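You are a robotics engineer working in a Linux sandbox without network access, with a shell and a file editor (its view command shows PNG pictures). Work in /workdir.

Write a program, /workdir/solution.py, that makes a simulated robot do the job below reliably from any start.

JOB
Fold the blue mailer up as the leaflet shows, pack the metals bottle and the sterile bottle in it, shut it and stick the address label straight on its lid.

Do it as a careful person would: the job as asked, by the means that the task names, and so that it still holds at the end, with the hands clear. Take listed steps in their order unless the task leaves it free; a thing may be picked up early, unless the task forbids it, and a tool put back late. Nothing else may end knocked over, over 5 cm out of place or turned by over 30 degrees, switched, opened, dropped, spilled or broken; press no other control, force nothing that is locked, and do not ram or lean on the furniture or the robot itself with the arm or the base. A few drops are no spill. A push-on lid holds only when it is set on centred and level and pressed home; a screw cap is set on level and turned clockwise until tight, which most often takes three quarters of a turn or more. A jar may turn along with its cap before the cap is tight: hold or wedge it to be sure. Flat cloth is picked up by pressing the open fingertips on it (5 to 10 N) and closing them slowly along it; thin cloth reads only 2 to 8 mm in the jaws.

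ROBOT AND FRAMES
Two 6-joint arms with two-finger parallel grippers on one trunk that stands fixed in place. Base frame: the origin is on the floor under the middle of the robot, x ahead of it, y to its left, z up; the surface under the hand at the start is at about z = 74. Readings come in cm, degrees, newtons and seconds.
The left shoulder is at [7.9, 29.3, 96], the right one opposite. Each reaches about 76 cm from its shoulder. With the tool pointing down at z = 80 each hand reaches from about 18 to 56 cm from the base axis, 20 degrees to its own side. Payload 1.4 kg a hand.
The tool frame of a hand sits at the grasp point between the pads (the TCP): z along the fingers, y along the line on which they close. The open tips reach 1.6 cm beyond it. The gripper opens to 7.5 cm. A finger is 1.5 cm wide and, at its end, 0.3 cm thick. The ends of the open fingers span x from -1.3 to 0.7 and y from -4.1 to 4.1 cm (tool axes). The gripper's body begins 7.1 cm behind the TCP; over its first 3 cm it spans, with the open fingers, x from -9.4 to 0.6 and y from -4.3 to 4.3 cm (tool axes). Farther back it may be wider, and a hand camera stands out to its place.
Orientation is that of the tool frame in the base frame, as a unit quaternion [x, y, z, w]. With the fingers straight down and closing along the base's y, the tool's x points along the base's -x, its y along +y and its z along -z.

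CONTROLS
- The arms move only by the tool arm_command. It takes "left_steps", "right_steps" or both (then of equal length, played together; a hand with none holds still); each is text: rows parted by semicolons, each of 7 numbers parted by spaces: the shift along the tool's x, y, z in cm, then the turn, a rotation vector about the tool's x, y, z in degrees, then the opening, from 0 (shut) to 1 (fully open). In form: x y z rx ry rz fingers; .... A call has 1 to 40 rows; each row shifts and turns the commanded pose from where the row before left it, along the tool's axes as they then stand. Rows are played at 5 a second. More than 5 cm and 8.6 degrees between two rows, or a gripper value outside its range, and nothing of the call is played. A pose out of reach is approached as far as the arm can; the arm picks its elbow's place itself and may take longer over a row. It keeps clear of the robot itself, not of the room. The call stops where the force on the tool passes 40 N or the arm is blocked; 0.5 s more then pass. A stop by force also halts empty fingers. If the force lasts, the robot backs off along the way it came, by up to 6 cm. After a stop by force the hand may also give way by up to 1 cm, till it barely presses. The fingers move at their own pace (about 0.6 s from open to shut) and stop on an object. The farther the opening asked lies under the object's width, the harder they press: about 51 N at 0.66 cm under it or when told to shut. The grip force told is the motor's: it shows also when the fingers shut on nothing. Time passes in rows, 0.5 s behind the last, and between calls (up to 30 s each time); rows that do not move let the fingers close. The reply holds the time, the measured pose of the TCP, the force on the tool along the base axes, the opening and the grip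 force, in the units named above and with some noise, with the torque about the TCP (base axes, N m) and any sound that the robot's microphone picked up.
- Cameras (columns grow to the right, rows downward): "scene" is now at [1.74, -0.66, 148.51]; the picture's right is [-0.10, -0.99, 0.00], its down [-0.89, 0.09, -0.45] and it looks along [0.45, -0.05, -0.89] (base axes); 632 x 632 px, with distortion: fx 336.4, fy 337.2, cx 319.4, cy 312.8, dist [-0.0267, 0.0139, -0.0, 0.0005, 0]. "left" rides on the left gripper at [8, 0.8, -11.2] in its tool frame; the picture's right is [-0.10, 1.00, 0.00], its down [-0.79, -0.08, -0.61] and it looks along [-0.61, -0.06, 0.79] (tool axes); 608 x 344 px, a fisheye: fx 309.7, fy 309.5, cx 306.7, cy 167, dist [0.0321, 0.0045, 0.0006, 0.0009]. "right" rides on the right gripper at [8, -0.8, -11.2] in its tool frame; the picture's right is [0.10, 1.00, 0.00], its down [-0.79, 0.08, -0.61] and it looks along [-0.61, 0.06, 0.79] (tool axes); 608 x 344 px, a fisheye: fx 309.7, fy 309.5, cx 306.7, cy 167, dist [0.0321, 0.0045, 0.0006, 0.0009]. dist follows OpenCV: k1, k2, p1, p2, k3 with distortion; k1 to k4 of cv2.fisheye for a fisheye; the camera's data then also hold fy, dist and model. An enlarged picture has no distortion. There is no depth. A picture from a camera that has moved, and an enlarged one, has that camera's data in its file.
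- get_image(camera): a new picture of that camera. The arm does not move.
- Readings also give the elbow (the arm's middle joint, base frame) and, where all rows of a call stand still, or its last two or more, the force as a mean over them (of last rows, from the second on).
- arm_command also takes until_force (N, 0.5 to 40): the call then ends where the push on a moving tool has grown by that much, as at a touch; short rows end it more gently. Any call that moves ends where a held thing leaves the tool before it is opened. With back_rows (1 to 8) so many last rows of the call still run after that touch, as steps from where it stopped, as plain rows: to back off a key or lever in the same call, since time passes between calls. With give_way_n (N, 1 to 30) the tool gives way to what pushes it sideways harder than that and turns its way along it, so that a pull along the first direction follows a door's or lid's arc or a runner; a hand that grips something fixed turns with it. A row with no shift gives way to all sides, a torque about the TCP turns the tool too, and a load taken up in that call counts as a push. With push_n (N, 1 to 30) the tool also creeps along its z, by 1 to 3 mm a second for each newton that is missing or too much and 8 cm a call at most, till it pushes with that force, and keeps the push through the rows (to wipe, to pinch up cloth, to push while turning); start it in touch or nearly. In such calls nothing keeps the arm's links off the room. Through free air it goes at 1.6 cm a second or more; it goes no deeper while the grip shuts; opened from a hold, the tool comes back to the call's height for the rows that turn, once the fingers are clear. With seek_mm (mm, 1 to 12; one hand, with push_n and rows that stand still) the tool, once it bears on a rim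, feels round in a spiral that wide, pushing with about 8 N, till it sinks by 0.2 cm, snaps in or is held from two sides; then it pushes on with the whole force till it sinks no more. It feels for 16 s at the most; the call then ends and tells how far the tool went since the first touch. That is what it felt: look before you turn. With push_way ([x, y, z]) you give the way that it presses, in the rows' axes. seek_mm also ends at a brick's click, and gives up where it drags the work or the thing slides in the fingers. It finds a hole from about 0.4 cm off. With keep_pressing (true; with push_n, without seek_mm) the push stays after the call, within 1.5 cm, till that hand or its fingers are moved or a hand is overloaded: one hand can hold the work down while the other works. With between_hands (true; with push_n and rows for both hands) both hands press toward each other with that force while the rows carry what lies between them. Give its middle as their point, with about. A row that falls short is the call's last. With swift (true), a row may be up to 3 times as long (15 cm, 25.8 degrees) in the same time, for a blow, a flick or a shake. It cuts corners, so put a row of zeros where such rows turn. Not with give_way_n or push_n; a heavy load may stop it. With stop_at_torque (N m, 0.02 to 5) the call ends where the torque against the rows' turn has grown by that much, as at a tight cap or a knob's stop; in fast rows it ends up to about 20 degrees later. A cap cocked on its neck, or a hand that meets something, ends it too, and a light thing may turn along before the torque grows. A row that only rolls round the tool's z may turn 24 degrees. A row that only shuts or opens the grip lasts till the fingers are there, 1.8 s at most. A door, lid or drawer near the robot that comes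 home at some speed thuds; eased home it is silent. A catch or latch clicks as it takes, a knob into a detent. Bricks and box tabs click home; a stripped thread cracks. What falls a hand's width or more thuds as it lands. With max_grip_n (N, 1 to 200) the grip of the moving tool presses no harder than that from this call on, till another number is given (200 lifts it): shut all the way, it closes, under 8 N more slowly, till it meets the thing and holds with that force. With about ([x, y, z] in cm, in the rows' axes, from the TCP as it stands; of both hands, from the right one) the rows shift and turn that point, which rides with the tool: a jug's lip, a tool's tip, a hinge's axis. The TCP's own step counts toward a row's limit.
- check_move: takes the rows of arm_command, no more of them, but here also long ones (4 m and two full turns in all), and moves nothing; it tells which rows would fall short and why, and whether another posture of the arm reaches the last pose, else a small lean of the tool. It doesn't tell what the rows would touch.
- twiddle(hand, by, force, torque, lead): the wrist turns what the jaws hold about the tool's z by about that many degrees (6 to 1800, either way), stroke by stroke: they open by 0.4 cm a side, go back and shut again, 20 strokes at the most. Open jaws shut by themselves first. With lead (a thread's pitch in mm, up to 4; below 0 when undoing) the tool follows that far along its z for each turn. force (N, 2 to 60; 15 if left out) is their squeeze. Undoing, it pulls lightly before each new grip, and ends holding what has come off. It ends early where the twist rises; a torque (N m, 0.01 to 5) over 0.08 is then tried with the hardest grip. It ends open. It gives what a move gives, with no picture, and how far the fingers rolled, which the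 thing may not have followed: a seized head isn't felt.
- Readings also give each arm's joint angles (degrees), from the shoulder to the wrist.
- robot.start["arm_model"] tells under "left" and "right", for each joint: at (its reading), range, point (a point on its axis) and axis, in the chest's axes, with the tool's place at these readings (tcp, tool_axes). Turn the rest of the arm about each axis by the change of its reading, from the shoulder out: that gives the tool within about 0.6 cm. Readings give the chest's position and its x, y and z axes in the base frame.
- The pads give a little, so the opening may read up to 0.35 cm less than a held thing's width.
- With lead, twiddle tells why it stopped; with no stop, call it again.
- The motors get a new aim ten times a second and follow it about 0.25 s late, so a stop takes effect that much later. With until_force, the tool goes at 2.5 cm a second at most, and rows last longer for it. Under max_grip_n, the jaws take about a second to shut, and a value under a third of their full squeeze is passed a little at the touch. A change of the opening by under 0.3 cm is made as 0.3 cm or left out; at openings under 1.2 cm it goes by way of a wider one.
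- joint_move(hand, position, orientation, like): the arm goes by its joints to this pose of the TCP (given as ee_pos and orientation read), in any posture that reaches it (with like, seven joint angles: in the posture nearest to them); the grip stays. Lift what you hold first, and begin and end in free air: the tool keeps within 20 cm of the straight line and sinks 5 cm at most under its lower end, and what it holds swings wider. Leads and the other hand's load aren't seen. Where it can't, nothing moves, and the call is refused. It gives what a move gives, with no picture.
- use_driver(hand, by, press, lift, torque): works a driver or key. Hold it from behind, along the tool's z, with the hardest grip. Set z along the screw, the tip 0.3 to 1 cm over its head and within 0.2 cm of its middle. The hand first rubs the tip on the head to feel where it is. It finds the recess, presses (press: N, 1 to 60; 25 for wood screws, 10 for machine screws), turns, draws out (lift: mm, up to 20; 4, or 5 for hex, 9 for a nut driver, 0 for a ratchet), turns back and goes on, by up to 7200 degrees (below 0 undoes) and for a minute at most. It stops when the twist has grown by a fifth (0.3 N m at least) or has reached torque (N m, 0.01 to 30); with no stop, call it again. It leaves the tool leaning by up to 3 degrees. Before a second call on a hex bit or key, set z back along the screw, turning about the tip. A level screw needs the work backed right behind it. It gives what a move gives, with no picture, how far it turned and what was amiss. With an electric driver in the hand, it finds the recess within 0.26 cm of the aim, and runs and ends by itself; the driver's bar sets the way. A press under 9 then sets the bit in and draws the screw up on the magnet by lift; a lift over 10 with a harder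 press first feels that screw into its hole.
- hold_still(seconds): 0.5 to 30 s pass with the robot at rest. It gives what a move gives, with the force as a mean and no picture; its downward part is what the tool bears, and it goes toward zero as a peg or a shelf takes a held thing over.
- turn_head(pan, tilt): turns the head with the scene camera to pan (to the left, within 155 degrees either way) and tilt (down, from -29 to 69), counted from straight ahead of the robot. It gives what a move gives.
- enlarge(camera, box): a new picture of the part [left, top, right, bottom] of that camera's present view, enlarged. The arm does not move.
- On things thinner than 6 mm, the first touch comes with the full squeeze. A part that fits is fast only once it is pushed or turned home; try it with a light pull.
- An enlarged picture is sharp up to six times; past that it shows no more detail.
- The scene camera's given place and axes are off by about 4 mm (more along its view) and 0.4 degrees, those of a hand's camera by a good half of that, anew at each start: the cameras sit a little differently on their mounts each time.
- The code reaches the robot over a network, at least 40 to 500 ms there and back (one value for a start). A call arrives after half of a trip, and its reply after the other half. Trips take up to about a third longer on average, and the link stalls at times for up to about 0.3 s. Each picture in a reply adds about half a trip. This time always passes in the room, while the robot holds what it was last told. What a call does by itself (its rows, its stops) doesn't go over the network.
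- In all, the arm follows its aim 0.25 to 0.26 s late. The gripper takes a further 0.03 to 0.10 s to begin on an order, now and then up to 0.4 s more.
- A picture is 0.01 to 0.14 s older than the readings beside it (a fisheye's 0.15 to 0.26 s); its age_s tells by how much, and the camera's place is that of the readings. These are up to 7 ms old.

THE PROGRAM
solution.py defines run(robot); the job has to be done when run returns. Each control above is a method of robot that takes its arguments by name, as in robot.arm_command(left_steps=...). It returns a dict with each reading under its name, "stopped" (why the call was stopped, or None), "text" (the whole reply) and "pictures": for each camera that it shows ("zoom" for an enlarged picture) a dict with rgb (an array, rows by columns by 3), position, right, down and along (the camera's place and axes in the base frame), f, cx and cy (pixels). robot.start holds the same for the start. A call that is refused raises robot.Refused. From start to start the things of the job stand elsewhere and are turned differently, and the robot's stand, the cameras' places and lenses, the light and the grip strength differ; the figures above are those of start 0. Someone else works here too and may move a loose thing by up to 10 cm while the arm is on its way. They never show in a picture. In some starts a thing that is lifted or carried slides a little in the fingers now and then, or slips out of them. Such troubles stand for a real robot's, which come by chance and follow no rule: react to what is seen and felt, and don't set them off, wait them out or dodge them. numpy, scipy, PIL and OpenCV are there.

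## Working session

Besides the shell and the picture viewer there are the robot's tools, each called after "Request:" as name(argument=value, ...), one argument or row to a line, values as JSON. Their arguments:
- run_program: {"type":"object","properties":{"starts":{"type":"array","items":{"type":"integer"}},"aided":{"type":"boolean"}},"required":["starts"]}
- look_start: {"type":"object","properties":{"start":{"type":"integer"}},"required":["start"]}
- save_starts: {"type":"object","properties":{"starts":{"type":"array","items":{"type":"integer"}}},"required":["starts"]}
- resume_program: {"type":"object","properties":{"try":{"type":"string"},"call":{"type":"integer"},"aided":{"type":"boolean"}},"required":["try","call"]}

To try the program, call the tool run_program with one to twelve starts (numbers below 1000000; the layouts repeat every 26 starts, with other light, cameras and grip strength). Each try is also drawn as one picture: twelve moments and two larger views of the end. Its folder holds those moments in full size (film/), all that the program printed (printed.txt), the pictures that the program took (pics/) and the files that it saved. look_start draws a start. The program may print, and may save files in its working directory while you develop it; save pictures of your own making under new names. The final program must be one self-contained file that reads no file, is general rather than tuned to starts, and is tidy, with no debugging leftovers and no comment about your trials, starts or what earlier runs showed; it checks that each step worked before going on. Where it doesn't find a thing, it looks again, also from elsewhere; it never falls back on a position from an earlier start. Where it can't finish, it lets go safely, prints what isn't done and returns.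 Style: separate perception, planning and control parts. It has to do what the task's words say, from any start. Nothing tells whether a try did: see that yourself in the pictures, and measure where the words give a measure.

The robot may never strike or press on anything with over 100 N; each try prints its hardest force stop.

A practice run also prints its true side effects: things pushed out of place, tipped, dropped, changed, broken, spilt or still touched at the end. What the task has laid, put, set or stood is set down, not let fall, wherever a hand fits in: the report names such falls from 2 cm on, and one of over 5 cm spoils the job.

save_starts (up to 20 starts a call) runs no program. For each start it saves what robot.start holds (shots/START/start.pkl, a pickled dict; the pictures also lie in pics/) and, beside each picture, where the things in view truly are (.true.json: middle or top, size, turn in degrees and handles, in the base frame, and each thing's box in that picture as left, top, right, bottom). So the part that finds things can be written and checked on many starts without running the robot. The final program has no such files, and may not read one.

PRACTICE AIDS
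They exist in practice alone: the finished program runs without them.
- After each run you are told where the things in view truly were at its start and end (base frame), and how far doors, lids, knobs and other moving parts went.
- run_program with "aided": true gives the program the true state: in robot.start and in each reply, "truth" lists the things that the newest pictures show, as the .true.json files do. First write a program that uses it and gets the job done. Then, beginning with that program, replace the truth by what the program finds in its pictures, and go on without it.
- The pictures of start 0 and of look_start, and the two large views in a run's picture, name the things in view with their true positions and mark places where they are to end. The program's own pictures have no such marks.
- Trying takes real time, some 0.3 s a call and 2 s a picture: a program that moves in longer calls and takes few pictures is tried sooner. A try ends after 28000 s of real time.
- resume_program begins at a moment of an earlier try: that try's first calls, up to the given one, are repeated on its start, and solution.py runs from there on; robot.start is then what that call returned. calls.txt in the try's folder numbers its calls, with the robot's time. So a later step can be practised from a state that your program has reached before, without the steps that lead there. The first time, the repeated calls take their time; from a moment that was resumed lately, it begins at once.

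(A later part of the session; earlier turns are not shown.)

Request:
run_program(
  starts=[4,7],
  aided=true,
)

```text
start 4: the program ran to its end; ended at 1462 s after 678 calls; force stops 0; side effects: none; picture: runs/116_start4/film.png
truly, at the start (base frame, cm): blue mailer middle [49.1, -1.5, 74.1], turned -63.0 degrees; metals bottle middle [40.4, 31.6, 75.7], turned -50.0 degrees; blue mailer inside top [49.5, -1.3, 74.2], turned -63.0 degrees; sterile bottle middle [60.6, 31.9, 75.7], turned -68.0 degrees; address label middle [36.5, -35.7, 81.5], turned -75.0 degrees; blue mailer left front ear middle [37.0, 5.4, 74.1], turned to -0.0 degrees (shut 90.0, open 0.0); blue mailer left inner wall middle [41.1, 14.1, 74.1], turned to 0.0 degrees (shut 90.0, open 0.0); blue mailer left wall top middle [42.3, 11.7, 74.1], turned to -0.0 degrees (shut 90.0, open 0.0); blue mailer left outer wall middle [43.6, 9.3, 74.1], turned to 0.0 degrees (shut 90.0, open 0.0); blue mailer left back ear middle [50.6, 12.4, 74.1], turned to 0.0 degrees (shut 90.0, open 0.0); blue mailer front wall middle [42.2, -5.0, 74.1], turned to 0.0 degrees (shut 90.0, open 0.0); blue mailer right front ear middle [47.6, -15.3, 74.1], turned to -0.0 degrees (shut 90.0, open 0.0); blue mailer back wall middle [56.1, 2.1, 74.1], turned to 0.0 degrees (shut 90.0, open 0.0); blue mailer left lid wing middle [58.2, 15.1, 74.1], turned to 0.0 degrees (shut 90.0, open 0.0); label feeder middle [40.6, -34.6, 77.7], turned -75.0 degrees; blue mailer right outer wall middle [54.6, -12.2, 74.1], turned to -0.0 degrees (shut 90.0, open 0.0)
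truly, at the end (base frame, cm): blue mailer middle [29.6, 7.2, 74.1], turned -74.0 degrees; metals bottle middle [44.7, 51.8, 75.7], turned -89.0 degrees; blue mailer inside top [29.9, 7.3, 74.2], turned -74.0 degrees; sterile bottle middle [60.6, 31.9, 75.7], turned -68.0 degrees; address label middle [36.5, -35.7, 81.5], turned -75.0 degrees; blue mailer left lid wing middle [32.4, 19.0, 84.5], turned to 14.0 degrees (shut 90.0, open 0.0); blue mailer left wall top middle [26.0, 19.4, 78.2], turned to 45.2 degrees (shut 90.0, open 0.0); blue mailer left inner wall middle [26.6, 17.1, 79.0], turned to 70.8 degrees (shut 90.0, open 0.0); blue mailer left back ear middle [29.9, 17.2, 76.5], turned to 85.1 degrees (shut 90.0, open 0.0); label feeder middle [40.6, -34.6, 77.7], turned -75.0 degrees; blue mailer left outer wall middle [26.4, 17.9, 76.0], turned to 49.6 degrees (shut 90.0, open 0.0); blue mailer right lid wing middle [36.5, 0.5, 84.7], turned to 103.4 degrees (shut 90.0, open 0.0); blue mailer tuck flap middle [36.9, 9.3, 91.5], turned to 6.9 degrees (shut 90.0, open 0.0); blue mailer right wall top middle [32.2, -1.8, 79.1], turned to 83.9 degrees (shut 90.0, open 0.0); blue mailer left front ear middle [24.0, 15.4, 76.4], turned to 87.4 degrees (shut 90.0, open 0.0); blue mailer lid middle [35.8, 9.0, 84.2], turned to -8.5 degrees (shut 90.0, open 0.0)
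truly, parts that move: blue mailer left front ear turns from 90 (shut) to 0 (open) degrees: -0 at the start, -16.1 to 143.9 on the way, 87.4 at the end; blue mailer left inner wall turns from 90 (shut) to 0 (open) degrees: 0 at the start, -0.2 to 126.8 on the way, 70.8 at the end; blue mailer left wall top turns from 90 (shut) to 0 (open) degrees: -0 at the start, -1.4 to 88.1 on the way, 45.2 at the end; blue mailer left outer wall turns from 90 (shut) to 0 (open) degrees: 0 at the start, -5.3 to 90.6 on the way, 49.6 at the end; blue mailer left back ear turns from 90 (shut) to 0 (open) degrees: 0 at the start, -30.5 to 143.9 on the way, 85.1 at the end; blue mailer front wall turns from 90 (shut) to 0 (open) degrees: 0 at the start, 0 to 145.2 on the way, 90.3 at the end; blue mailer right front ear turns from 90 (shut) to 0 (open) degrees: -0 at the start, -16.1 to 147 on the way, 89.5 at the end; blue mailer back wall turns from 90 (shut) to 0 (open) degrees: 0 at the start, -0.1 to 154.4 on the way, 87.6 at the end
GAVE UP 6 folding the wings and the tuck flap #678 the lid's flaps do not stay in

start 7: the program ran to its end; ended at 1155 s after 490 calls; force stops 0; side effects: none; picture: runs/116_start7/film.png
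truly, at the start (base frame, cm): blue mailer middle [38.0, 18.2, 74.1], turned -117.0 degrees; metals bottle middle [38.1, 41.3, 75.7], turned 1.0 degrees; blue mailer inside top [38.4, 18.0, 74.2], turned -117.0 degrees; sterile bottle middle [58.5, 34.8, 75.7], turned -59.0 degrees; address label middle [61.0, -19.4, 81.5], turned -125.0 degrees; blue mailer right inner wall middle [30.0, 2.6, 74.1], turned to 0.0 degrees (shut 90.0, open 0.0); blue mailer left front ear middle [36.5, 32.0, 74.1], turned to -0.0 degrees (shut 90.0, open 0.0); blue mailer right wall top middle [31.2, 5.0, 74.1], turned to 0.0 degrees (shut 90.0, open 0.0); blue mailer right outer wall middle [32.5, 7.4, 74.1], turned to 0.0 degrees (shut 90.0, open 0.0); blue mailer left wall top middle [44.8, 31.4, 74.1], turned to 0.0 degrees (shut 90.0, open 0.0); blue mailer right front ear middle [25.9, 11.3, 74.1], turned to -0.0 degrees (shut 90.0, open 0.0); blue mailer left inner wall middle [46.0, 33.8, 74.1], turned to 0.0 degrees (shut 90.0, open 0.0); blue mailer left outer wall middle [43.5, 28.9, 74.1], turned to 0.0 degrees (shut 90.0, open 0.0); blue mailer right back ear middle [39.5, 4.3, 74.1], turned to 0.0 degrees (shut 90.0, open 0.0); blue mailer front wall middle [31.1, 21.7, 74.1], turned to 0.0 degrees (shut 90.0, open 0.0); blue mailer left back ear middle [50.1, 25.0, 74.1], turned to 0.0 degrees (shut 90.0, open 0.0)
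truly, at the end (base frame, cm): blue mailer middle [43.7, 8.5, 74.1], turned -87.0 degrees; metals bottle middle [45.6, 51.4, 75.7], turned -90.0 degrees; blue mailer inside top [44.1, 8.5, 74.2], turned -87.0 degrees; sterile bottle middle [58.5, 34.8, 75.7], turned -59.0 degrees; address label middle [61.0, -19.4, 81.5], turned -125.0 degrees; blue mailer right inner wall middle [44.5, -9.0, 74.2], turned to 0.7 degrees (shut 90.0, open 0.0); blue mailer left wall top middle [43.1, 21.2, 78.3], turned to 38.5 degrees (shut 90.0, open 0.0); blue mailer right front ear middle [41.1, -1.4, 76.5], turned to 78.6 degrees (shut 90.0, open 0.0); blue mailer right wall top middle [44.4, -6.3, 74.2], turned to -0.4 degrees (shut 90.0, open 0.0); blue mailer right lid wing middle [50.6, -1.8, 84.4], turned to 0.1 degrees (shut 90.0, open 0.0); blue mailer left inner wall middle [43.2, 18.8, 79.1], turned to 75.5 degrees (shut 90.0, open 0.0); blue mailer left lid wing middle [49.0, 19.3, 84.5], turned to 16.8 degrees (shut 90.0, open 0.0); blue mailer right outer wall middle [44.3, -3.6, 74.1], turned to 0.8 degrees (shut 90.0, open 0.0); blue mailer left outer wall middle [43.1, 19.6, 76.1], turned to 51.8 degrees (shut 90.0, open 0.0); blue mailer left front ear middle [40.2, 17.8, 76.5], turned to 86.7 degrees (shut 90.0, open 0.0); blue mailer right back ear middle [47.5, -1.2, 76.7], turned to 77.4 degrees (shut 90.0, open 0.0)
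truly, parts that move: blue mailer right inner wall turns from 90 (shut) to 0 (open) degrees: 0 at the start, 0 to 1.4 on the way, 0.7 at the end; blue mailer left front ear turns from 90 (shut) to 0 (open) degrees: -0 at the start, -72.1 to 151.4 on the way, 86.7 at the end; blue mailer right wall top turns from 90 (shut) to 0 (open) degrees: 0 at the start, -1.2 to 0.1 on the way, -0.4 at the end; blue mailer right outer wall turns from 90 (shut) to 0 (open) degrees: 0 at the start, -0.1 to 8.1 on the way, 0.8 at the end; blue mailer left wall top turns from 90 (shut) to 0 (open) degrees: 0 at the start, -0.1 to 89.5 on the way, 38.5 at the end; blue mailer right front ear turns from 90 (shut) to 0 (open) degrees: -0 at the start, -72.1 to 149.6 on the way, 78.6 at the end; blue mailer left inner wall turns from 90 (shut) to 0 (open) degrees: 0 at the start, 0 to 127.2 on the way, 75.5 at the end; blue mailer left outer wall turns from 90 (shut) to 0 (open) degrees: 0 at the start, -5.4 to 90.6 on the way, 51.8 at the end
GAVE UP 5 rolling the side walls #490 the left wall does not lock
```

```bash
cd /workdir && cat p/48_hands.py && cat dev.py && cat lg.sh
```

```text
class Hands:
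    """The moves that the job is made of. Each begins and ends in free air, unless it takes hold of something."""

    def __init__(self, body, scene):
        self.body, self.scene, self.arms = body, scene, body.arms

    # ---- Free air ----

    def travel(self, hand, aim, carrying=None, grip=Body.FULL_GRIP):
        """A move round whatever is in the way; carrying names a bottle that is in the hand."""
        arm, other = self.arms[hand], self.arms[OTHER[hand]]
        balls = np.vstack([card_balls(self.scene.mailer, 0.6), self.scene.bench.balls(carrying)])
        aim = within_reach(arm.chain, aim.with_gap(arm.aim.gap) if aim.gap is None else aim)
        route, _ = Surroundings(arm.chain, hand, other.chain, other.aim, balls).route(arm.aim.but(), aim, 4.5 if carrying else 2.5)
        self.body.move({hand: route}, speed=2 if carrying else 3.5, turn=5 if carrying else 7.5, grip=grip,
                       free=not carrying, holding=bool(carrying))

    def go(self, aims):
        for hand, aim in aims.items():
            if np.linalg.norm(self.arms[hand].aim.tip - aim.tip) > 3:
                self.travel(hand, aim)

    def rest(self, hands=HANDS):
        self.go({hand: rest_aim(hand, self.scene.mailer) for hand in hands})

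    def park(self, out=0.0):
        self.go({hand: park_aim(hand, out) for hand in HANDS})

    def withdraw(self):
        """Lets go and backs off along the fingers, after a move that went wrong."""
        for hand, arm in self.arms.items():
            if arm.aim.tip[2] < TABLE + 16:
                aim = arm.actual.but(gap=min(JAW, arm.gap + 1.5))
                with contextlib.suppress(Trouble):
                    self.body.move({hand: aim}, rows=4)
                    self.body.move({hand: aim.but(3 * Z - 4 * aim.axes[:, 2])}, speed=1)

    def calibrate(self, hand):
        """Learns an arm's errors from its camera's pictures of the flat blank; gives their misfit in pixels."""
        arm, blank, sightings = self.arms[hand], self.scene.mailer, []
        for aim in sighting_aims(arm.chain, hand, blank, self.scene.bench.balls()):
            self.travel(hand, aim)
            sighting = Sighting(self.body.hand_view(hand), arm)
            if sighting.match(blank, arm.errors):
                sightings.append(sighting)
        self.scene.check_unmoved()
        if len(sightings) < 5:
            raise Trouble('too few pictures show the blank')
        errors, misfits = fit_arm(blank, sightings)
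        arm.believe(errors)
        return np.mean(misfits)

    # ---- Pressing and sliding ----

    def press(self, aims, force):
        """Stands fingertips, which are just over their aims, on the card and keeps them pressing."""
        self.body.move({hand: [aim, aim.but(push=-force * Z)] for hand, aim in aims.items()}, speed=0.5)
        for _ in range(2):
            self.body.move({hand: self.arms[hand].actual.but(gap=aim.gap, push=-force * Z) for hand, aim in aims.items()}, rows=2)

    def pin(self, aims, force, approach=PIN_APPROACH):
        """Holds the mailer down at each hand's aim; approach gives the shifts that lead there."""
        ways = {hand: shifted(self.scene.mailer, hand, aim, approach) for hand, aim in aims.items()}
        for hand, way in ways.items():
            self.travel(hand, way[0])
        self.scene.check_unmoved()
        self.body.move({hand: way[1:] for hand, way in ways.items()}, free=True)
        self.press(aims, force)
        self.scene.mailer = self.scene.mailer.resting_on('base')

    def unpin(self, hands, approach=PIN_APPROACH):
        here = {hand: self.arms[hand].actual.but(gap=self.arms[hand].aim.gap) for hand in hands}
        self.body.move({hand: shifted(self.scene.mailer, hand, here[hand], [(0, 0, 0), *approach[::-1]]) for hand in hands})

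    def slide(self, stroke, path, force):
        """Drags the mailer along a path, as far as the stroke goes, with fingertips that press on it."""
        self.pin({hand: aims[0] for hand, aims in stroke.items()}, force)
        lifts = {hand: (self.arms[hand].aim.tip - aims[0].tip) * Z for hand, aims in stroke.items()}
        self.body.move({hand: dragging([aim.but(lifts[hand]) for aim in aims], force) for hand, aims in stroke.items()}, rows=3)
        self.scene.mailer = path[min(map(len, stroke.values())) - 1].resting_on('base')
        self.unpin(stroke)

    def take_front_wall(self, hand):
        aim = on_front_wall(self.scene.mailer, hand, 4.5)
        self.travel(hand, aim.but(6 * Z))
        self.scene.check_unmoved()
        self.body.move({hand: aim}, free=True)
        self.body.move({hand: aim.with_gap(0)}, rows=5)
        self.scene.mailer = self.scene.mailer.resting_on('base')

    def leave_front_wall(self, hand):
        here = self.arms[hand].actual
        self.body.move({hand: [here.but(gap=0), here.but(gap=4.5)]}, rows=4)
        self.body.move({hand: here.but(7 * Z, gap=4.5)})

    def tow(self, hand, path):
        """Takes the mailer along a path by its front wall."""
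        self.take_front_wall(hand)
        aims = [on_front_wall(pose, hand) for pose in path]
        self.body.move({hand: [aim.but(0.4 * Z) for aim in aims] + aims[-1:]}, speed=1, turn=3)
        self.scene.mailer = path[-1].resting_on('base')
        self.leave_front_wall(hand)

    def touch_off(self, hand, aim, height=0.0):
        """How much too high the fingertips are read, as felt on a surface of that height under an aim."""
        low = aim.but(Z * (TABLE + height + standoff(aim.axes, Z) - aim.tip[2]))
        self.travel(hand, low.but(6 * Z))
        self.body.move({hand: low.but(1.2 * Z)}, free=True)
        self.body.move({hand: [low, low.but(-0.4 * Z, push=-3 * Z)]}, speed=0.4)
        excess = self.arms[hand].actual.tip[2] - low.tip[2]
        self.body.move({hand: low.but((excess + 1) * Z)}, speed=0.4)
        return excess

    # ---- Folding ----

    def prise(self, plan, top):
        """Lifts the edge of a flat flap by tilting the hand so far."""
        hand, move, press = plan.hand, self.body.move, plan.press
        snug, rest = plan.span - 0.9, 0.45 * top
        self.travel(hand, plan.aim(-1, 0.6, 8))
        self.scene.check_unmoved()
        move({hand: plan.aim(-1, 0.6, 1)}, free=True)
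        move({hand: [plan.aim(-1, 0.6), plan.aim(-1, 0.6, 0, 8, None, 0.4)]}, speed=0.3)
        pinching = ([plan.aim(-1, 0, 0, 8, snug, 0.4)] * 3
                    + [plan.aim(-1, 0, 0, force, snug, 3 / force) for force in np.linspace(8, press, 4)])
        tilting = ([plan.aim(-1, -0.3, 0, press, plan.shut, 3 / press)] * 2
                   + [plan.aim(tilt, -0.3, 0, press, plan.shut, max(0, 0.1 - tilt / 20)) for tilt in range(1, top + 1, 3)])
        easing = ([plan.aim(tilt, -0.3, 0, press, plan.shut, 0) for tilt in np.arange(top - 2, rest, -3)]
                  + [plan.aim(rest, -0.3, 0, press / 2, plan.shut, 0)])
        move({hand: pinching}, rows=1, grip=plan.grip)
        with contextlib.suppress(Stopped):
            move({hand: tilting}, rows=1, grip=plan.grip)
        move({hand: easing}, rows=1, grip=plan.grip)
        wide = min(JAW, self.arms[hand].gap + 1.4)
        move({hand: plan.aim(rest, -0.3, 0, 0, wide)}, rows=4)
        move({hand: [plan.aim(rest, -0.3, 2, 0, wide), plan.aim(10, 0, 8, 0, wide)]})

    def push_round(self, fold, hand, excess=0.0):
        """Pushes a panel round its crease; the mailer has to be held."""
        mailer = self.scene.mailer
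        before, forth, back, after = fold.in_reach(self.arms[hand].chain, mailer, hand).aims(mailer, hand)
        self.travel(hand, before[0])
        self.body.move({hand: [aim.but(excess * Z) for aim in before[1:]]}, free=True)
        self.body.follow(hand, [aim.but(excess * Z, push=aim.push) for aim in forth], lead=fold.lead, speed=fold.speed)
        self.body.move({hand: back + after}, speed=1.3)

    def raise_side(self, wall):
        """Rolls a side wall over its ears, and keeps it between the jaws."""
        hand, other, move, mailer = wall.hand, OTHER[wall.hand], self.body.move, wall.mailer
        arm, wedge, roll, holding = self.arms[hand], wall.wedge(), wall.roll(), on_front_wall(mailer, other).but(push=-10 * Z)
        self.take_front_wall(other)
        if mailer.angles[hand + ' outer'] < 30:
            self.travel(hand, wedge[0].but(5 * Z))
            move({hand: wedge[0]}, free=True)
            move({other: on_front_wall(mailer, other, 0, wall.TILT).but(0.3 * Z)}, turn=2)
            move({hand: wedge[1]}, speed=1.2)
            move({other: holding}, turn=2)
            self.body.follow(hand, wedge[2:], lead=2, speed=1)
        else:
            self.travel(hand, shifted(mailer, hand, roll[0], [(3, 0, 2)])[0])
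            move({hand: roll[0], other: holding})
        for aim in roll[1:]:
            move({hand: aim}, speed=0.65, grip=25, trimmed=aim is not roll[1])
            arm.take_up_lag(0.6)
        move({hand: roll[-1].with_gap(0)}, rows=5, trimmed=True)
        if arm.gap > 2 or arm.actual.tip[2] > roll[-1].tip[2] + 1.4:
            raise Trouble('the side wall does not fold double')
        if arm.gap > 1:
            move({hand: wall.rocked(10, 30)}, rows=6)
        move({hand: wall.rocked(0)}, rows=5)
        self.leave_front_wall(other)
        self.rest([other])

    def lock_side(self, wall, clicked):
        """Leans the jaws in, farther and farther, till the tabs of the wall between them have clicked."""
        hand, move = wall.hand, self.body.move
        for lean in (-12, -17, -22, -27):
            if not clicked():
                move({hand: wall.rocked(lean, -150)}, rows=6)
        move({hand: wall.rocked(-7).but()}, rows=5)
        loose = self.arms[hand].actual.but(gap=3.6)
        move({hand: loose}, rows=4)
        move({hand: loose.but(-8 * loose.axes[:, 2])})

    def hold_lid(self, hand):
        """Takes the standing lid between the jaws, reaching over a wing that is still flat."""
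        mailer = self.scene.mailer
        self.travel(hand, astride_lid(mailer, hand, 8, 3, 6))
        self.scene.check_unmoved()
        self.body.move({hand: astride_lid(mailer, hand, -2.2, 3, 6)}, free=True)
        self.body.move({hand: astride_lid(mailer, hand, -2.2, 0, 0)}, rows=6)

    def let_go_of_lid(self, hand):
        self.body.move({hand: astride_lid(self.scene.mailer, hand, -2.2, 3, 6)}, rows=5)
        self.body.move({hand: astride_lid(self.scene.mailer, hand, 8, 3, 6)})

    def pinch_wing(self, hand):
        """Takes a wing round its crease and holds it to the lid; the mailer has to be held till then."""
        mailer = self.scene.mailer
        aims = wing_wrap(mailer, hand)
        self.travel(hand, shifted(mailer, hand, aims[0], [(6, 1, 1)])[0])
        self.body.move({hand: aims[0]}, free=True)
        self.body.follow(hand, aims, lead=4, speed=1.2)
        self.body.move({hand: astride_lid(mailer, hand, -2.2, 0.2, 0)}, rows=7)

    def let_go_of_wing(self, hand):
        aims = [aim.but(push=aim.push / 2) for aim in wing_wrap(self.scene.mailer, hand)[:-7:-1]]
        self.body.move({hand: aims[0]}, rows=5)
        self.body.move({hand: aims + shifted(self.scene.mailer, hand, aims[-1], [(8, 0, 2)])}, speed=1.2)

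    def shut(self, plan):
        hand, other, leading, pressing = plan.hand, OTHER[plan.hand], plan.leading(), plan.pressing()
        self.pin({other: backstop(plan.mailer, other)}, 16, BACKSTOP_APPROACH)
        self.travel(hand, leading[0].but(4 * Z))
        self.body.move({hand: leading[0]}, free=True)
        self.body.follow(hand, leading, lead=2, speed=1)
        for aim in pressing:
            self.body.move({hand: aim}, speed=0.5)
        self.body.move({hand: [pressing[-1].but(), pressing[-1].but(6 * Z)]}, speed=0.5)
        self.unpin([other], BACKSTOP_APPROACH)

    # ---- Bottles ----

    BOTTLE_GRIP = 18

    def carry(self, name, plan):
        """Takes a bottle where the hand's camera sees it and sets it down at the plan's goal; back, if the mailer has moved."""
        hand, bottles = plan.hand, self.scene.bench.bottles
        move = functools.partial(self.body.move, grip=self.BOTTLE_GRIP, holding=True)
        self.travel(hand, plan.taking(bottles[name])[0])
        seen = fit_bottle(self.body.hand_view(hand), name, bottles[name], 3, 20)
        if not seen:
            raise Trouble(f'the {name} is no longer where it was')
        _, over, down = plan.taking(seen)
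        move({hand: [over, down]}, speed=1)
        move({hand: down.with_gap(0)}, rows=7)
        if not BOTTLE - 0.6 < self.arms[hand].gap < BOTTLE + 0.5:
            raise Trouble(f'the {name} was not gripped')
        back = [down.but(height * Z, gap=0) for height in (4.3, 0.8, 0)]
        setting, bottles[name] = plan.setting(), plan.goal
        move({hand: back[0]}, speed=1)
        self.travel(hand, setting[0], name, self.BOTTLE_GRIP)
        if self.scene.has_moved():
            setting, bottles[name] = back, seen
            self.travel(hand, setting[0], name, self.BOTTLE_GRIP)
        move({hand: setting[1:-1]}, speed=1.2)
        move({hand: setting[-1].but(push=-2 * Z)}, speed=0.4)
        loose = self.arms[hand].actual.but(0.1 * Z, gap=BOTTLE + 1.2)
        self.body.move({hand: loose}, rows=4)
        self.body.move({hand: [loose.but(-5 * loose.axes[:, 2]), loose.but(Z - 11 * loose.axes[:, 2])]}, speed=1.2)

    # ---- Label ----

    def take_label(self, grip):
        hand, move, bench = grip.hand, self.body.move, self.scene.bench
        self.travel(hand, grip.taking(bench.feeder)[0].but(4 * Z))
        seen = fit_label(self.body.hand_view(hand), bench.feeder, FEEDER_TOP, turn=10)
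        if not seen:
            raise Trouble('the label is no longer where it was')
        before, under, closing, held = grip.taking(seen)
        move({hand: before}, free=True)
        move({hand: under}, speed=0.6)
        move({hand: [closing, held]}, rows=5)
        move({hand: grip.peeling(seen)}, speed=0.5)

    def line_up_label(self, grip):
        """Holds the label over its place; gives that place as the hand has to aim at it."""
        place = aimed = label_place(self.scene.mailer)
        expected, height, slope = grip.hovering(place)
        for _ in range(2):
            self.body.move({grip.hand: grip.laying(aimed)[0]}, speed=0.6)
            seen = self.scene.label_near(expected, height, slope)
            if seen:
                aside = seen.local(expected.origin)[0]
                aimed = Frame(*aimed.world(aside * X)[:2], aimed.yaw + wrap(expected.yaw - seen.yaw))
        return aimed

    def lay_label(self, grip):
        """Lays the held label on the lid; the other hand holds it there while the fingers come off its glue."""
        hand, other, move, mailer = grip.hand, OTHER[grip.hand], self.body.move, self.scene.mailer
        self.go({hand: grip.laying(label_place(mailer))[0]})
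        place = self.line_up_label(grip)
        laying = grip.laying(place)
        move({hand: laying[:2]}, speed=0.6)
        move({hand: laying[2:]}, speed=0.4)
        self.pin({other: on_label(mailer, other, 1.6)}, 14, LABEL_APPROACH)
        loose = grip.at(place, (0, -2.6, LID_TOP + 0.5), 2.2)
        move({hand: loose}, rows=6)
        move({hand: loose.but(mailer.way(0, -5, 0))}, speed=0.3)
        move({hand: loose.but(mailer.way(0, -5, 6))})

    def rub_label(self, hand):
        """Presses the label on, place by place, with a hand that already stands on it."""
        for v in (3.2, 0, -1.6, -3.2):
            here, aim = self.arms[hand].aim, on_label(self.scene.mailer, hand, v)
            self.body.move({hand: [here.but(), here.but(1.8 * Z), aim.but(1.8 * Z), aim] + [aim.but(push=-8 * Z)] * 2}, speed=0.6)
        self.unpin([hand], LABEL_APPROACH)


# ---- dev harness ----
import re,pickle,json,time,traceback
np.set_printoptions(precision=1,suppress=True,linewidth=190)
NAMES={'front wall':'front','back wall':'back','lid':'lid','tuck flap':'tuck'}
for _h in HANDS: NAMES|={_h+' front ear':_h+' front ear',_h+' back ear':_h+' back ear',_h+' outer wall':_h+' outer',_h+' wall top':_h+' top',_h+' inner wall':_h+' inner',_h+' lid wing':_h+' wing'}
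ab=lambda k:''.join(w[0] for w in k.split()).upper() if ' ' in k else k
LOG=[]
def log(*a):
    LOG.append(' '.join(map(str,a)))
    with open('log.txt','a') as f: f.write(LOG[-1]+'\n')
    if LOUD: print(LOG[-1])
LOUD=False; DETAIL=(); LIMIT=9999
class Limit(BaseException): pass
class DevBody(Body):
    chk=False; joints=False; snap=(); split=0; n0=0
    def __init__(s,robot,n=0):
        Body.__init__(s,robot); s.truth={}; s.n=n; s.note(robot.start)
    def note(s,r):
        for t in r.get('truth',[]): t['n']=s.n; s.truth[t['name'].replace('blue mailer ','')]=t
        T=s.truth
        if T.get('blue mailer',{}).get('n')!=s.n and all(T.get(k,{}).get('n')==s.n and T[k]['now']>80 for k in ('left wall top','right wall top')):
            l,r=(np.array(T[k]['centre']) for k in ('left wall top','right wall top')); T['blue mailer']=dict(centre=((l+r)/2).round(1).tolist(),yaw=round(np.degrees(np.arctan2(*(r-l)[1::-1]))),tilt=0,n=s.n)
    def call(s,c,**a):
        if s.n>=s.n0+LIMIT: raise Limit
        if c=='arm_command' and s.split and any(f.name in DETAIL for f in traceback.extract_stack()):
            R={k:v.split(';') for k,v in a.items() if k.endswith('steps')}; n=len(next(iter(R.values())))
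            if n>s.split+2:
                r=s.call(c,**(a|{k:';'.join(v[:s.split]) for k,v in R.items()}))
                if r['stopped']: return r
                r=s.call(c,**(a|{k:';'.join(v[s.split:]) for k,v in R.items()}))
                if r['stopped']: w=r['stopped'].split(); w[3]=str(int(w[3])+s.split); r['stopped']=' '.join(w)
                return r
        if c=='arm_command' and s.chk:
            t=s.robot.check_move(**{k:v for k,v in a.items() if k.endswith('steps')})['text']; s.n+=1
            if 'fall short' in t: log('  SHORT',s.n,re.sub(r'row [\d, ]+ \(','(',t)[:150])
        s.n+=1; r=Body.call(s,c,**a); s.note(r)
        if r.get('stopped'): log('  STOP',s.n,r['stopped'][:110])
        h=[l for l in r.get('text','').split('\n') if l.startswith('heard')]
        if h: log('  SOUND',s.n,h[0][:100])
        if c=='arm_command' and any(f.name in DETAIL for f in traceback.extract_stack()):
            s.job.note()
            for k in s.snap:
                cv2.imwrite('snap%04d_%s.png'%(s.n,k),s.robot.get_image(camera=k)['pictures'][k]['rgb'][:,:,::-1])
            s.n+=len(s.snap)
            if s.joints:
                for h,m in s.arms.items():
                    if h+'_steps' in a: log('       aim',s.job.mailer.local(m.aim.tip).round(1),'push',m.aim.push@s.job.mailer.axes,'q',m.q.round(),'lag',m.goal-m.q,'trim',m.trim,'off %.1f %.0f'%(np.linalg.norm(m.sent[0]-m.reading[0]),np.linalg.norm(rotvec_of(m.sent[1].T@m.reading[1]))),a[h+'_steps'].count(';')+1)
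        return r
    def reset(s,h):
        a=s.arms[h]; log('  RESET',s.n,h,(a.command-a.q-a.band).round(1)); Body.reset(s,h)
    def true(s):
        m=s.truth.get('blue mailer')
        return m and Mailer(*m['centre'][:2],m['yaw'],{NAMES[k]:t['now'] for k,t in s.truth.items() if k in NAMES})
_look=Scene.look
def dev_look(s,ranges=None,guesses=({},)):
    g=s.mailer; ov=_look(s,ranges,guesses); b=s.body; T=b.true(); m=s.mailer; T=T and (T.resting_on('back') if m.angles['base']>3 else T); ranges=ranges or {}
    stale={NAMES[k] for k,t in b.truth.items() if k in NAMES and t['n']!=b.n}
    pickle.dump(dict(pic={k:v for k,v in b.reply['pictures']['zoom'].items()},he=b.head_error,ob=s.other_blue,guess=(*g.origin[:2],g.yaw,g.angles),ranges=ranges,guesses=guesses,true=T and (*T.origin[:2],T.yaw,T.angles),stale=stale),open('look%04d.pkl'%b.n,'wb'))
    if T: log(' look#%d (%.1f %.1f %.0f)d%s%+.0f ov%.2f'%(b.n,*m.origin[:2],wrap(m.yaw),(m.origin-T.origin)[:2].round(1),wrap(m.yaw-T.yaw),ov),' '.join('%s=%.0f%s%s'%(ab(k),T.angles[k],'?'*(k in stale),'(%.0f)'%m.angles[k] if abs(m.angles[k]-T.angles[k])>4 else '') for k in PANELS if abs(m.angles[k]-T.angles[k])>8 and k not in stale or (k in ranges and max(abs(T.angles[k]),abs(m.angles[k]))>1.5)))
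    else: log(' look#%d (%.1f %.1f %.0f) ov%.2f'%(b.n,*m.origin[:2],wrap(m.yaw),ov),' '.join('%s=%.0f'%(ab(k),m.angles[k]) for k in ranges))
    b.job.save(); return ov
Scene.look=dev_look
_stray=MailerFinder.stray
def dev_stray(s,m):
    r=_stray(s,m)
    if r>.03: log('  stray %.2f'%r)
    return r
MailerFinder.stray=dev_stray
_find=Scene.find
def dev_find(s,view,name):
    ok=_find(s,view,name)
    if name!='mailer':
        f=s.bench.feeder if name=='label' else s.bench.bottles.get(name); t=s.body.truth.get('address label' if name=='label' else name)
        log(' find#%d'%s.body.n,name[:7],f.pose.round() if ok else 'NOT FOUND',*(('d',f.origin[:2]-t['centre'][:2],round(wrap(f.yaw-t['yaw']))) if ok and t else ()))
        s.body.job.save()
    return ok
Scene.find=dev_find
_near=Scene.label_near
def dev_near(s,g,h,slope=0.):
    f=_near(s,g,h,slope); t=s.body.truth.get('address label'); T=s.body.true()
    log(' label#%d'%s.body.n,'exp',g.pose,round(h,1),'seen',f and f.pose,*(('true',t['centre'],t['yaw'],t.get('tilt'),'?'*(t['n']!=s.body.n),'on box',T.local(t['centre']),round(wrap(t['yaw']-T.yaw))) if t and T else ())); return f
Scene.label_near=dev_near
_shut=Scene.is_shut
def dev_shut(s):
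    r=_shut(s); log(' is_shut',r); return r
Scene.is_shut=dev_shut
def _traced(cls,name,show):
    f=getattr(cls,name)
    def g(s,*a,**k):
        n=s.body.n
        try: r=f(s,*a,**k)
        except Trouble as e: log('  !%s#%d-%d: %s'%(name,n,s.body.n,str(e)[:80])); raise
        if show: log(' %s#%d-%d'%(name,n,s.body.n),show(s,r,*a))
        return r
    setattr(cls,name,g)
for _n,_f in dict(calibrate=lambda s,r,h:'%s %.2f %s %s'%(h,r,s.arms[h].errors.offset,s.arms[h].errors.base),slide=lambda s,r,st,p,f:'%d/%d -> %s'%(len(next(iter(st.values()))),len(p),s.scene.mailer.pose.round()),
    tow=lambda s,r,h,p:'%s -> %s'%(h,p[-1].pose.round()),prise=lambda s,r,p,t:'%s %d'%(p.hand,t),push_round=lambda s,r,f,h,e=0:'%s %s %.1f'%(h,f.panel,e),raise_side=None,lock_side=lambda s,r,w,c:'%s clicks %d'%(w.hand,s.body.clicks),
    carry=lambda s,r,n,p:'%s %s %s -> %s'%(n[:7],p.hand,p.grip,p.goal.pose.round()),shut=lambda s,r,p:p.hand,pin=None,pinch_wing=None,hold_lid=None,take_label=lambda s,r,g:(g.heading,g.pitch),lay_label=None,touch_off=None).items(): _traced(Hands,_n,_f)
for _n in ('set_aside','make_room'): _traced(Job,_n,None)
_route=Surroundings.route
def dev_route(s,a,b,wanted=2.5):
    r,lack=_route(s,a,b,wanted); c=s.clearance(b)
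    if lack>.3 or c<.3: log('  LACK',s.hand,round(lack,1),b.tip.round(),round(s.clearance(a),1),round(c,1))
    return r,lack
Surroundings.route=dev_route
class DevJob(Job):
    on=()
    def __init__(s,b): Job.__init__(s,b); b.job=s
    def save(s):
        b=s.body; m=s.mailer; B=s.bench
        json.dump(dict(E={h:a.errors.values.tolist() for h,a in b.arms.items()},bands={h:[a.bands[1].tolist(),a.bands[-1].tolist()] for h,a in b.arms.items()},he=b.head_error.tolist(),m=[*m.origin[:2],m.yaw,m.angles],
            edge=B.edge,ob=s.scene.other_blue.round(1).tolist(),leaflet=B.leaflet.tolist(),feeder=B.feeder and B.feeder.pose.tolist(),bottles={k:v.pose.tolist() for k,v in B.bottles.items()},gap={h:a.aim.gap for h,a in b.arms.items()},n=b.n),open('state%04d.json'%b.n,'w'),default=float)
    def load(s,S):
        b=s.body; B=s.bench; b.head_error=np.array(S['he']); s.scene.mailer=Mailer(*S['m'])
        for h in HANDS:
            if s.angles[h+' outer']>80:
                L=['front','back']+[h+' '+k for k in ('outer','top','inner','front ear','back ear')]; s.expect(dict.fromkeys(L,90)); s.scene.locked|=set(L)
        B.edge=S['edge']; B.leaflet=np.reshape(S['leaflet'],(-1,3)); B.feeder=S['feeder'] and Frame(*S['feeder']); B.bottles={k:Frame(*v) for k,v in S['bottles'].items()}
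        for h,a in b.arms.items(): a.believe(Errors(S['E'][h])); a.bands={1:np.array(S['bands'][h][0]),-1:np.array(S['bands'][h][1])}; Body.reset(b,h)
        v=b.turn_head(0,62); s.scene.other_blue=np.reshape(S['ob'],(-1,3)) if 'ob' in S else find_leaflet(View(b.head_picture))[1]
    def note(s,t=''):
        m=s.mailer; b=s.body; T=b.true(); st=[f.name for f in traceback.extract_stack() if f.name in DETAIL]
        log('   %d'%b.n,t,*['%s%s%.1f/%.0f <%.0f F%s'%(h[0].upper(),m.local(a.actual.tip).round(1),a.gap,a.grip,np.degrees(np.arctan2(-SIDE[h]*(a.actual.axes[:,2]@m.axes[:,0]),-a.actual.axes[2,2])),(a.force@m.axes).round(0)) for h,a in b.arms.items() if a.actual.tip[2]<90],
            *(['|',m.local(T.origin)[:2].round(1),round(wrap(T.yaw-m.yaw)),*['%s=%.0f%s'%(ab(NAMES[k]),t['now'],'?'*(t['n']!=b.n)) for k,t in sorted(b.truth.items()) if k in NAMES and abs(t['now'])>1.5 and any(o in NAMES[k] for o in s.on)]] if T else []))
    def play(s,first=0,last=99):
        for i,(name,step) in enumerate(s.steps().items()):
            if first<=i<=last:
                t0=time.process_time(); n=s.body.n; log('==',i,name)
                try: step()
                except Trouble as e: print('GAVE UP',i,name,'#%d'%s.body.n,e); log('GAVE UP',e); s.hands.withdraw(); break
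                except Exception: print(traceback.format_exc()[-900:]); break
                s.save(); log('   done #%d t%.0f cpu%.0f'%(s.body.n,s.body.reply.get('time',0),time.process_time()-t0))
        else: print('THROUGH #%d'%s.body.n)
def begin(robot,S=None):
    j=DevJob(DevBody(robot,S['n'] if S else 0))
    if S: j.load(S)
    return j
#!/bin/bash
# lg.sh run... : logs, squeezed
for r in "$@"; do for d in runs/$r*; do echo "--- $d"; sed 's/  */ /g; s/\[ /[/g; s/\. / /g; s/\.\]/]/g; s/-0\b\([^.]\)/0\1/g' $d/log.txt | cut -c1-${W:-170}; done; done
```

```bash
cd /workdir && grep -n "" runs/116_start7/printed.txt | wc -l; grep -n -i "raise_side\|lock_side\|click\|RESET\|stage\|Trouble" runs/116_start7/printed.txt | cut -c1-200 | head -60
```

```text
1
```

```bash
cd /workdir && sed 's/  */ /g; s/\[ /[/g; s/\. / /g; s/\.\]/]/g' runs/116_start7/log.txt | cut -c1-170 | head -130
```

```text
== 0 finding the things
 look#9 (37.7 18.6 -117)d[-0.3 0.4]-0 ov0.97 
 label#10 exp [61 -19 240] 7.5 seen [60.6 -18.8 235.3] true [61.0, -19.4, 81.5] -125.0 0 on box [23.1 37.6 7.5] -8
 find#10 label [61 -19 235] d [-0.4 0.6] 0
 find#11 metals [37 42 1] d [-0.6 0.3] 0
 find#12 sterile [58 35 -60] d [-0.5 0.4] -1
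 done #12 t0 cpu4
== 1 laying the blank square
 slide#12-21 8/8 -> [40 4 -79]
 look#24 (38.0 5.7 -90)d[-0.3 0.4]+0 ov0.97 
 done #24 t0 cpu3
== 2 checking the arms against the blank
 look#27 (38.0 5.7 -90)d[-0.3 0.4]+0 ov0.97 
 calibrate#28-56 left 0.44 [-0.2 -0.9 1.2 -2 -0.3 0.2] [-0.9 0.6 -0.3]
 look#58 (37.9 5.8 -90)d[-0.4 0.5]+0 ov0.98 
 calibrate#58-86 right 0.54 [-0.4 -0.4 0.4 1.5 -0.9 1.4] [0.2 0.4 -0.7]
 look#88 (37.9 5.8 -90)d[-0.4 0.5]+0 ov0.98 
 done #88 t0 cpu9
== 3 raising the front and back walls
 prise#88-97 left 25
 look#100 (37.7 5.8 -90)d[-0.5 0.5]+0 ov0.97 front=8?
 prise#100-109 left 37
 look#111 (37.9 5.9 -90)d[-0.4 0.6]+0 ov0.98 front=19
 prise#111-120 left 36
 look#122 (38.1 5.0 -89)d[-0.4 0.5]+0 ov0.98 LBE=11
 prise#122-131 left 42
 look#133 (38.2 4.5 -89)d[-0.5 0.5]+0 ov0.97 LBE=19
 prise#133-142 left 49
 look#144 (37.1 4.5 -90)d[-0.4 0.6]-0 ov0.98 back=19?
 push_round#150-167 left back 0.0
 look#171 (36.6 4.5 -89)d[-0.4 0.5]+0 ov0.98 back=56? LBE=21(26) LW=21
 slide#171-179 5/5 -> [44 6 -89]
 look#181 (43.0 5.6 -89)d[-0.4 0.5]+0 ov0.97 
 push_round#192-207 right front -0.1
 look#211 (43.0 5.6 -89)d[-0.4 0.6]+0 ov0.96 front=90? LFE=-36 RFE=-36
 tow#211-218 right -> [37 -0 -89]
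 look#221 (36.8 0.1 -88)d[-0.4 0.5]-0 ov0.97 
 push_round#227-241 left back 0.0
 look#245 (36.7 0.2 -88)d[-0.4 0.6]-0 ov0.96 back=90? LBE=-11 LW=17 RBE=-17?
 done #245 t0 cpu19
== 4 turning the ears in
 tow#245-252 right -> [43 0 -88]
 look#254 (42.6 -0.1 -88)d[-0.4 0.5]+0 ov0.97 
 push_round#260-274 left back ear 0.0
 push_round#274-288 left front ear 0.0
 look#292 (42.6 -0.1 -88)d[-0.4 0.5]+0 ov0.96 front=82? back=79? LFE=81 LBE=78(82)
 tow#292-299 right -> [43 14 -88]
 look#302 (43.0 13.9 -89)d[-0.5 0.6]+0 ov0.97 
 push_round#308-322 right back ear 0.0
 push_round#322-336 right front ear 0.0
 look#340 (43.1 13.9 -89)d[-0.4 0.6]+0 ov0.97 front=80?(85) back=75? RFE=79 RBE=78?(84)
 done #340 t0 cpu10
== 5 rolling the side walls
 carry#340-352 metals left (15, 0, 0, 0) -> [45 52 -90]
 find#357 metals [45 52 -94] d [-0.4 0.4] -4
 carry#357-369 metals left (15, 0, 0, 0) -> [45 52 -90]
 find#373 metals [45 52 -94] d [-0.4 0.5] -4
 374 R[4.3 -5 9.7]4.5/0 <29 F[-0 -0 -2] | [0.6 0.4] 0
 376 R[4.6 -5.5 2.6]4.5/0 <28 F[1 0 2] | [0.6 0.4] 0
 377 R[4.2 -4.8 3 ]0.2/56 <28 F[-0 -1 1] | [0.6 1 ] -1
 378 L[-23.2 0.3 6 ]0.0/43 <58 F[1 -3 1] R[4.2 -4.7 3.1]0.2/56 <28 F[-1 -0 0] | [0.6 1.1] -1
 379 L[-23.2 0.7 1.5]0.0/43 <58 F[2 -2 1] R[4.2 -4.7 3.2]0.2/56 <29 F[0 -1 0] | [0.6 1.1] -1
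 380 L[-23.2 0.8 1.5]0.0/43 <58 F[1 -2 3] R[5.1 -5.4 3.7]0.2/56 <37 F[-3 3 0] | [1 0.3] 0 RO=8
 381 L[-17.3 0.3 1 ]0.0/44 <58 F[-2 3 -3] R[5.1 -5.4 3.7]0.2/56 <37 F[-4 3 -1] | [1 0.3] 0 RO=8
 382 L[-17.4 0.4 0.9]0.0/43 <57 F[-4 2 -3] R[4.5 -5.2 3.5]0.2/56 <29 F[6 -3 12] | [1.4 0.4] -1 LI=5 LO=10 LT=6
 383 L[-14.3 0.5 1.5]0.0/43 <58 F[-5 2 -2] R[4.5 -5.2 3.5]0.2/56 <29 F[6 -4 13] | [1.4 0.4] -1 LI=14 LO=18 LT=17
 384 L[-12.6 0.7 2.7]0.0/43 <58 F[-3 2 -2] R[4.6 -5.1 3.4]0.2/56 <28 F[6 -2 13] | [1.5 0.5] -2 LI=5 LO=40 LT=6
 385 L[-10.7 0.3 3.5]0.0/43 <58 F[-4 1 -2] R[4.6 -5.1 3.4]0.2/56 <28 F[5 -2 12] | [1.5 0.5] -2 LI=4 LO=67 LT=6
 386 L[-11.4 0.3 5.1]3.0/0 <56 F[1 0 -3] R[4.6 -5.1 3.4]0.2/56 <28 F[4 -2 13] | [1.5 0.5] -1 LI=4 LO=77 LT=5
 387 L[-10.2 -0.3 5.1]3.3/0 <56 F[-3 2 -1] R[4.6 -5.1 3.4]0.2/56 <28 F[4 -2 14] | [1.5 0.5] -1 LI=4 LO=87 LT=6
 388 L[-9.4 -0.6 4.9]3.9/0 <56 F[-3 2 -2] R[4.6 -5.1 3.4]0.2/56 <28 F[5 -1 14] | [1.5 0.5] -1 LI=11 LO=91 LT=16
 389 L[-9 -0.6 4.7]4.2/0 <56 F[-4 -1 4] R[4.6 -5.1 3.4]0.2/57 <28 F[5 -2 14] | [1.5 0.5] -1 LI=14 LO=91 LT=28
 390 L[-8.4 -0.7 4.2]3.9/1 <42 F[-2 4 2] R[4.6 -5.1 3.4]0.2/56 <28 F[3 -2 14] | [1.5 0.5] -1 LI=20 LO=91 LT=67
 391 L[-8.2 -1 2.8]3.4/1 <27 F[0 2 1] R[4.6 -5.1 3.4]0.2/56 <28 F[5 -3 14] | [1.5 0.5] -1 LI=86 LO=89 LT=52
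 392 L[-8.1 -1.2 2.5]2.5/1 <15 F[1 -0 -0] R[4.5 -5.1 3.4]0.2/56 <28 F[4 -3 13] | [1.5 0.5] -1 LI=100 LO=89 LT=49
 393 L[-8.4 -1.2 2.3]1.6/3 <-1 F[1 -4 5] R[4.5 -5.1 3.4]0.2/56 <28 F[3 -2 13] | [1.5 0.5] -1 LI=113 LO=89 LT=50
 394 L[-8.8 -1.1 2.2]0.6/56 <-2 F[-2 -7 5] R[4.5 -5 3.4]0.2/56 <28 F[3 -2 14] | [1.4 0.5] -1 LI=122 LO=90 LT=57
 395 L[-8.5 -0.8 2.5]0.5/56 <1 F[3 -1 20] R[4.5 -5 3.4]0.2/56 <28 F[3 -0 12] | [1.4 0.6] -1 LI=125 LO=90 LT=55
 396 L[-8.5 -0.8 2.5]0.5/56 <2 F[2 -3 21] R[4.6 -4.9 3.5]4.5/0 <28 F[0 0 -1] | [1.4 0.6] -1 LI=124 LO=90 LT=55
 397 L[-8.5 -0.8 2.5]0.5/56 <2 F[1 -1 20] R[4.6 -5.3 10.3]4.5/0 <28 F[0 0 -3] | [1.4 0.6] -1 LI=125 LO=90 LT=55
 398 L[-8.5 -0.7 2.5]0.5/56 <2 F[1 -2 19] | [1.4 0.6] -1 LI=125 LO=90 LT=55
 399 L[-8.6 -0.8 2.5]0.9/56 <-9 F[-2 -5 18] | [1.4 0.7] -1 LI=114 LO=90 LT=66
 400 L[-8.7 -0.7 2.6]1.1/56 <-14 F[-2 -4 19] | [1.4 0.7] -1 LI=104 LO=91 LT=76
 401 L[-8.8 -0.7 2.5]1.4/56 <-19 F[-3 -4 17] | [1.4 0.7] -1 LI=101 LO=91 LT=80
 402 L[-8.9 -0.7 2.5]1.8/56 <-24 F[-4 -5 18] | [1.4 0.8] -1 LI=96 LO=91 LT=85
 403 L[-8.3 -0.6 2.4]0.6/56 <-3 F[0 1 3] | [1.9 1.3] -2 LI=127 LO=91 LT=52
 404 L[-8 -0.5 2.5]3.6/0 <-3 F[1 4 -1] | [1.1 1.3] -3 LI=88 LO=87 LT=54
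 405 L[-8 -4.7 9.2]3.6/0 <-4 F[1 4 -1] | [1.6 0.7] 2 LI=71 LO=52 LT=43
 lock_side#398-405 left clicks 0
 look#407 (43.4 12.8 -87)d[-0.4 0.5]+0 ov0.96 LO=52
 408 R[4.5 -5.3 8.7]4.5/0 <28 F[4 -3 -1] | [0.6 0.4] 0 LI=71? LO=52? LT=43?
 410 R[4.6 -5.4 2.7]4.5/0 <28 F[1 1 3] | [0.6 0.4] 0 LI=71 LO=52? LT=43?
 411 R[4.3 -5.1 2.9]0.2/56 <29 F[1 -1 2] | [0.6 0.7] 0 LI=71 LO=52? LT=43?
 412 L[-18.2 0.5 6.8]4.5/0 <56 F[-1 -1 2] R[4.3 -5.1 2.8]0.2/56 <29 F[1 -3 2] | [0.6 0.8] 0 LI=71 LO=52 LT=43
 413 L[-15.3 0.6 4.9]4.5/0 <56 F[-1 -1 2] R[3.9 -4.9 3.3]0.2/56 <29 F[-1 2 14] | [0.6 0.8] 0 LI=71 LO=52 LT=43
 414 L[-11.3 0.2 4.9]3.0/0 <56 F[-3 3 -3] R[3.9 -4.9 3.3]0.2/56 <29 F[-1 2 15] | [0.6 0.7] 0 LI=71 LO=60 LT=43
 415 L[-10.2 -0.1 5.1]3.3/0 <56 F[-3 3 -3] R[3.9 -4.9 3.3]0.2/56 <29 F[-0 2 14] | [0.6 0.7] 0 LI=71 LO=74 LT=42
 416 L[-9.2 -0.7 4.9]3.8/0 <56 F[-1 3 -2] R[3.9 -4.9 3.3]0.2/56 <29 F[-0 2 14] | [0.6 0.7] 0 LI=71 LO=84 LT=42
 417 L[-9.1 -0.5 4.4]4.2/0 <55 F[-3 -0 2] R[3.9 -4.9 3.3]0.2/56 <29 F[0 1 15] | [0.6 0.7] 0 LI=71 LO=80 LT=42
 418 L[-8.7 -1.2 3.4]4.0/0 <41 F[-2 3 0] R[3.9 -4.9 3.3]0.2/56 <29 F[0 2 15] | [0.6 0.7] 0 LI=73 LO=81 LT=45
 419 L[-8.5 -1.4 2.8]3.3/0 <26 F[-0 -1 -3] R[3.9 -4.9 3.3]0.2/56 <29 F[-1 2 15] | [0.6 0.7] 0 LI=86 LO=86 LT=48
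 420 L[-8.7 -1.4 2.3]2.4/0 <14 F[-0 -0 -2] R[3.9 -4.9 3.3]0.2/56 <29 F[-1 2 14] | [0.6 0.7] 0 LI=93 LO=88 LT=57
 421 L[-9.1 -1.3 2.1]1.6/1 <-2 F[-1 -4 2] R[3.9 -4.9 3.3]0.2/56 <29 F[-0 2 15] | [0.6 0.7] 0 LI=104 LO=89 LT=64
 422 L[-9.4 -1.3 2.1]0.7/18 <-4 F[-4 -4 2] R[3.9 -4.9 3.3]0.2/56 <29 F[-0 1 14] | [0.6 0.7] 0 LI=112 LO=90 LT=68
 423 L[-9.2 -0.9 2.3]0.6/15 <0 F[2 -1 15] R[3.9 -4.9 3.3]0.2/56 <29 F[-1 2 13] | [0.6 0.8] 0 LI=112 LO=90 LT=68
 424 L[-9.2 -0.9 2.3]0.6/14 <1 F[0 -1 14] R[3.7 -4.8 3.6]4.5/0 <30 F[1 0 -1] | [0.6 0.8] 0 LI=111 LO=90 LT=69
 425 L[-9.2 -0.9 2.3]0.6/15 <1 F[0 -1 14] R[4.3 -4.9 10 ]4.5/0 <28 F[-0 -0 -3] | [0.6 0.8] 0 LI=111 LO=90 LT=69
 426 L[-9.2 -0.9 2.3]0.6/15 <1 F[0 -1 13] | [0.6 0.8] 0 LI=111 LO=90 LT=70
 427 L[-9.3 -0.9 2.3]1.0/56 <-11 F[-4 -5 16] | [0.6 0.8] 0 LI=96 LO=91 LT=84
 SOUND 428 heard: click, click
 428 L[-9.4 -0.7 2.3]1.3/56 <-15 F[-5 -3 16] | [0.7 0.9] -1 LI=91 LO=91 LT=90
 429 L[-8.5 -0.4 2.4]0.6/43 <-4 F[0 2 4] | [1.7 1.5] -2 LI=113 LO=90 LT=67
 430 L[-8.2 -0.1 2.6]3.6/0 <-4 F[-1 -0 -1] | [0.8 1.6] -3 LI=84 LO=87 LT=56
 431 L[-8.2 -4.7 8.9]3.6/0 <-5 F[-1 3 -1] | [1.7 0.8] 2 LI=69 LO=52 LT=45
 lock_side#426-431 left clicks 2
 look#433 (43.9 11.8 -85)d[-0.4 0.6]+0 ov0.97 LO=52 LT=45(35) LI=69(78)
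 434 R[4.7 -5.5 8.6]4.5/0 <28 F[4 -4 -1] | [0.6 0.3] 0 LI=69? LO=52? LT=45?
 436 R[4.5 -5.4 2.7]4.5/0 <28 F[-0 -0 1] | [0.6 0.3] 0 LI=69 LO=52? LT=45?
 437 R[4.5 -5.4 2.7]0.2/56 <28 F[3 -5 2] | [0.6 0.3] 0 LI=69 LO=52? LT=45?
 438 L[-18.2 0.3 6.7]4.5/0 <56 F[-1 0 1] R[4.5 -5.3 2.7]0.2/56 <28 F[4 -5 0] | [0.5 0.4] 0 LI=69 LO=51 LT=45
 439 L[-15.4 0.7 5 ]4.5/0 <56 F[-2 -1 2] R[4.2 -5.1 3.1]0.2/55 <28 F[1 0 15] | [0.6 0.3] 0 LI=69 LO=51 LT=45
 440 L[-11.3 0.2 4.9]2.9/0 <56 F[-3 3 -2] R[4.2 -5.1 3.1]0.2/56 <29 F[1 0 14] | [0.6 0.3] 0 LI=69 LO=60 LT=45
 441 L[-10.1 -0.1 5.3]3.4/0 <57 F[-2 2 -2] R[4.2 -5.1 3.1]0.2/56 <29 F[1 -1 14] | [0.6 0.3] 0 LI=68 LO=74 LT=45
 442 L[-9.4 -0.6 4.9]3.7/0 <56 F[-2 3 -3] R[4.2 -5.1 3.1]0.2/56 <29 F[1 -0 14] | [0.6 0.3] 0 LI=68 LO=82 LT=45
 443 L[-9.1 -0.5 4.1]4.3/0 <55 F[-2 0 2] R[4.2 -5.1 3.1]0.2/56 <29 F[1 1 14] | [0.6 0.3] 0 LI=68 LO=78 LT=45
 444 L[-8.7 -1.3 3.4]3.7/2 <41 F[-1 4 -3] R[4.2 -5.1 3.1]0.2/56 <29 F[2 1 15] | [0.6 0.3] 0 LI=83 LO=81 LT=36
 445 L[-8.4 -1.4 2.8]3.3/1 <26 F[-1 0 -2] R[4.2 -5.1 3.1]0.2/56 <29 F[1 2 15] | [0.6 0.3] 0 LI=81 LO=86 LT=52
 446 L[-8.7 -1.4 2.3]2.4/0 <13 F[-2 -2 1] R[4.2 -5.1 3.1]0.2/56 <29 F[1 -1 14] | [0.6 0.3] 0 LI=91 LO=88 LT=60
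 447 L[-9.1 -1.3 2.1]1.7/1 <-2 F[-2 -3 0] R[4.2 -5.1 3.1]0.2/56 <29 F[0 1 15] | [0.6 0.3] 0 LI=100 LO=89 LT=66
 448 L[-9.4 -1.2 2.1]0.6/20 <-4 F[-3 -3 3] R[4.2 -5.1 3.1]0.2/56 <28 F[1 0 15] | [0.6 0.3] 0 LI=109 LO=90 LT=71
```

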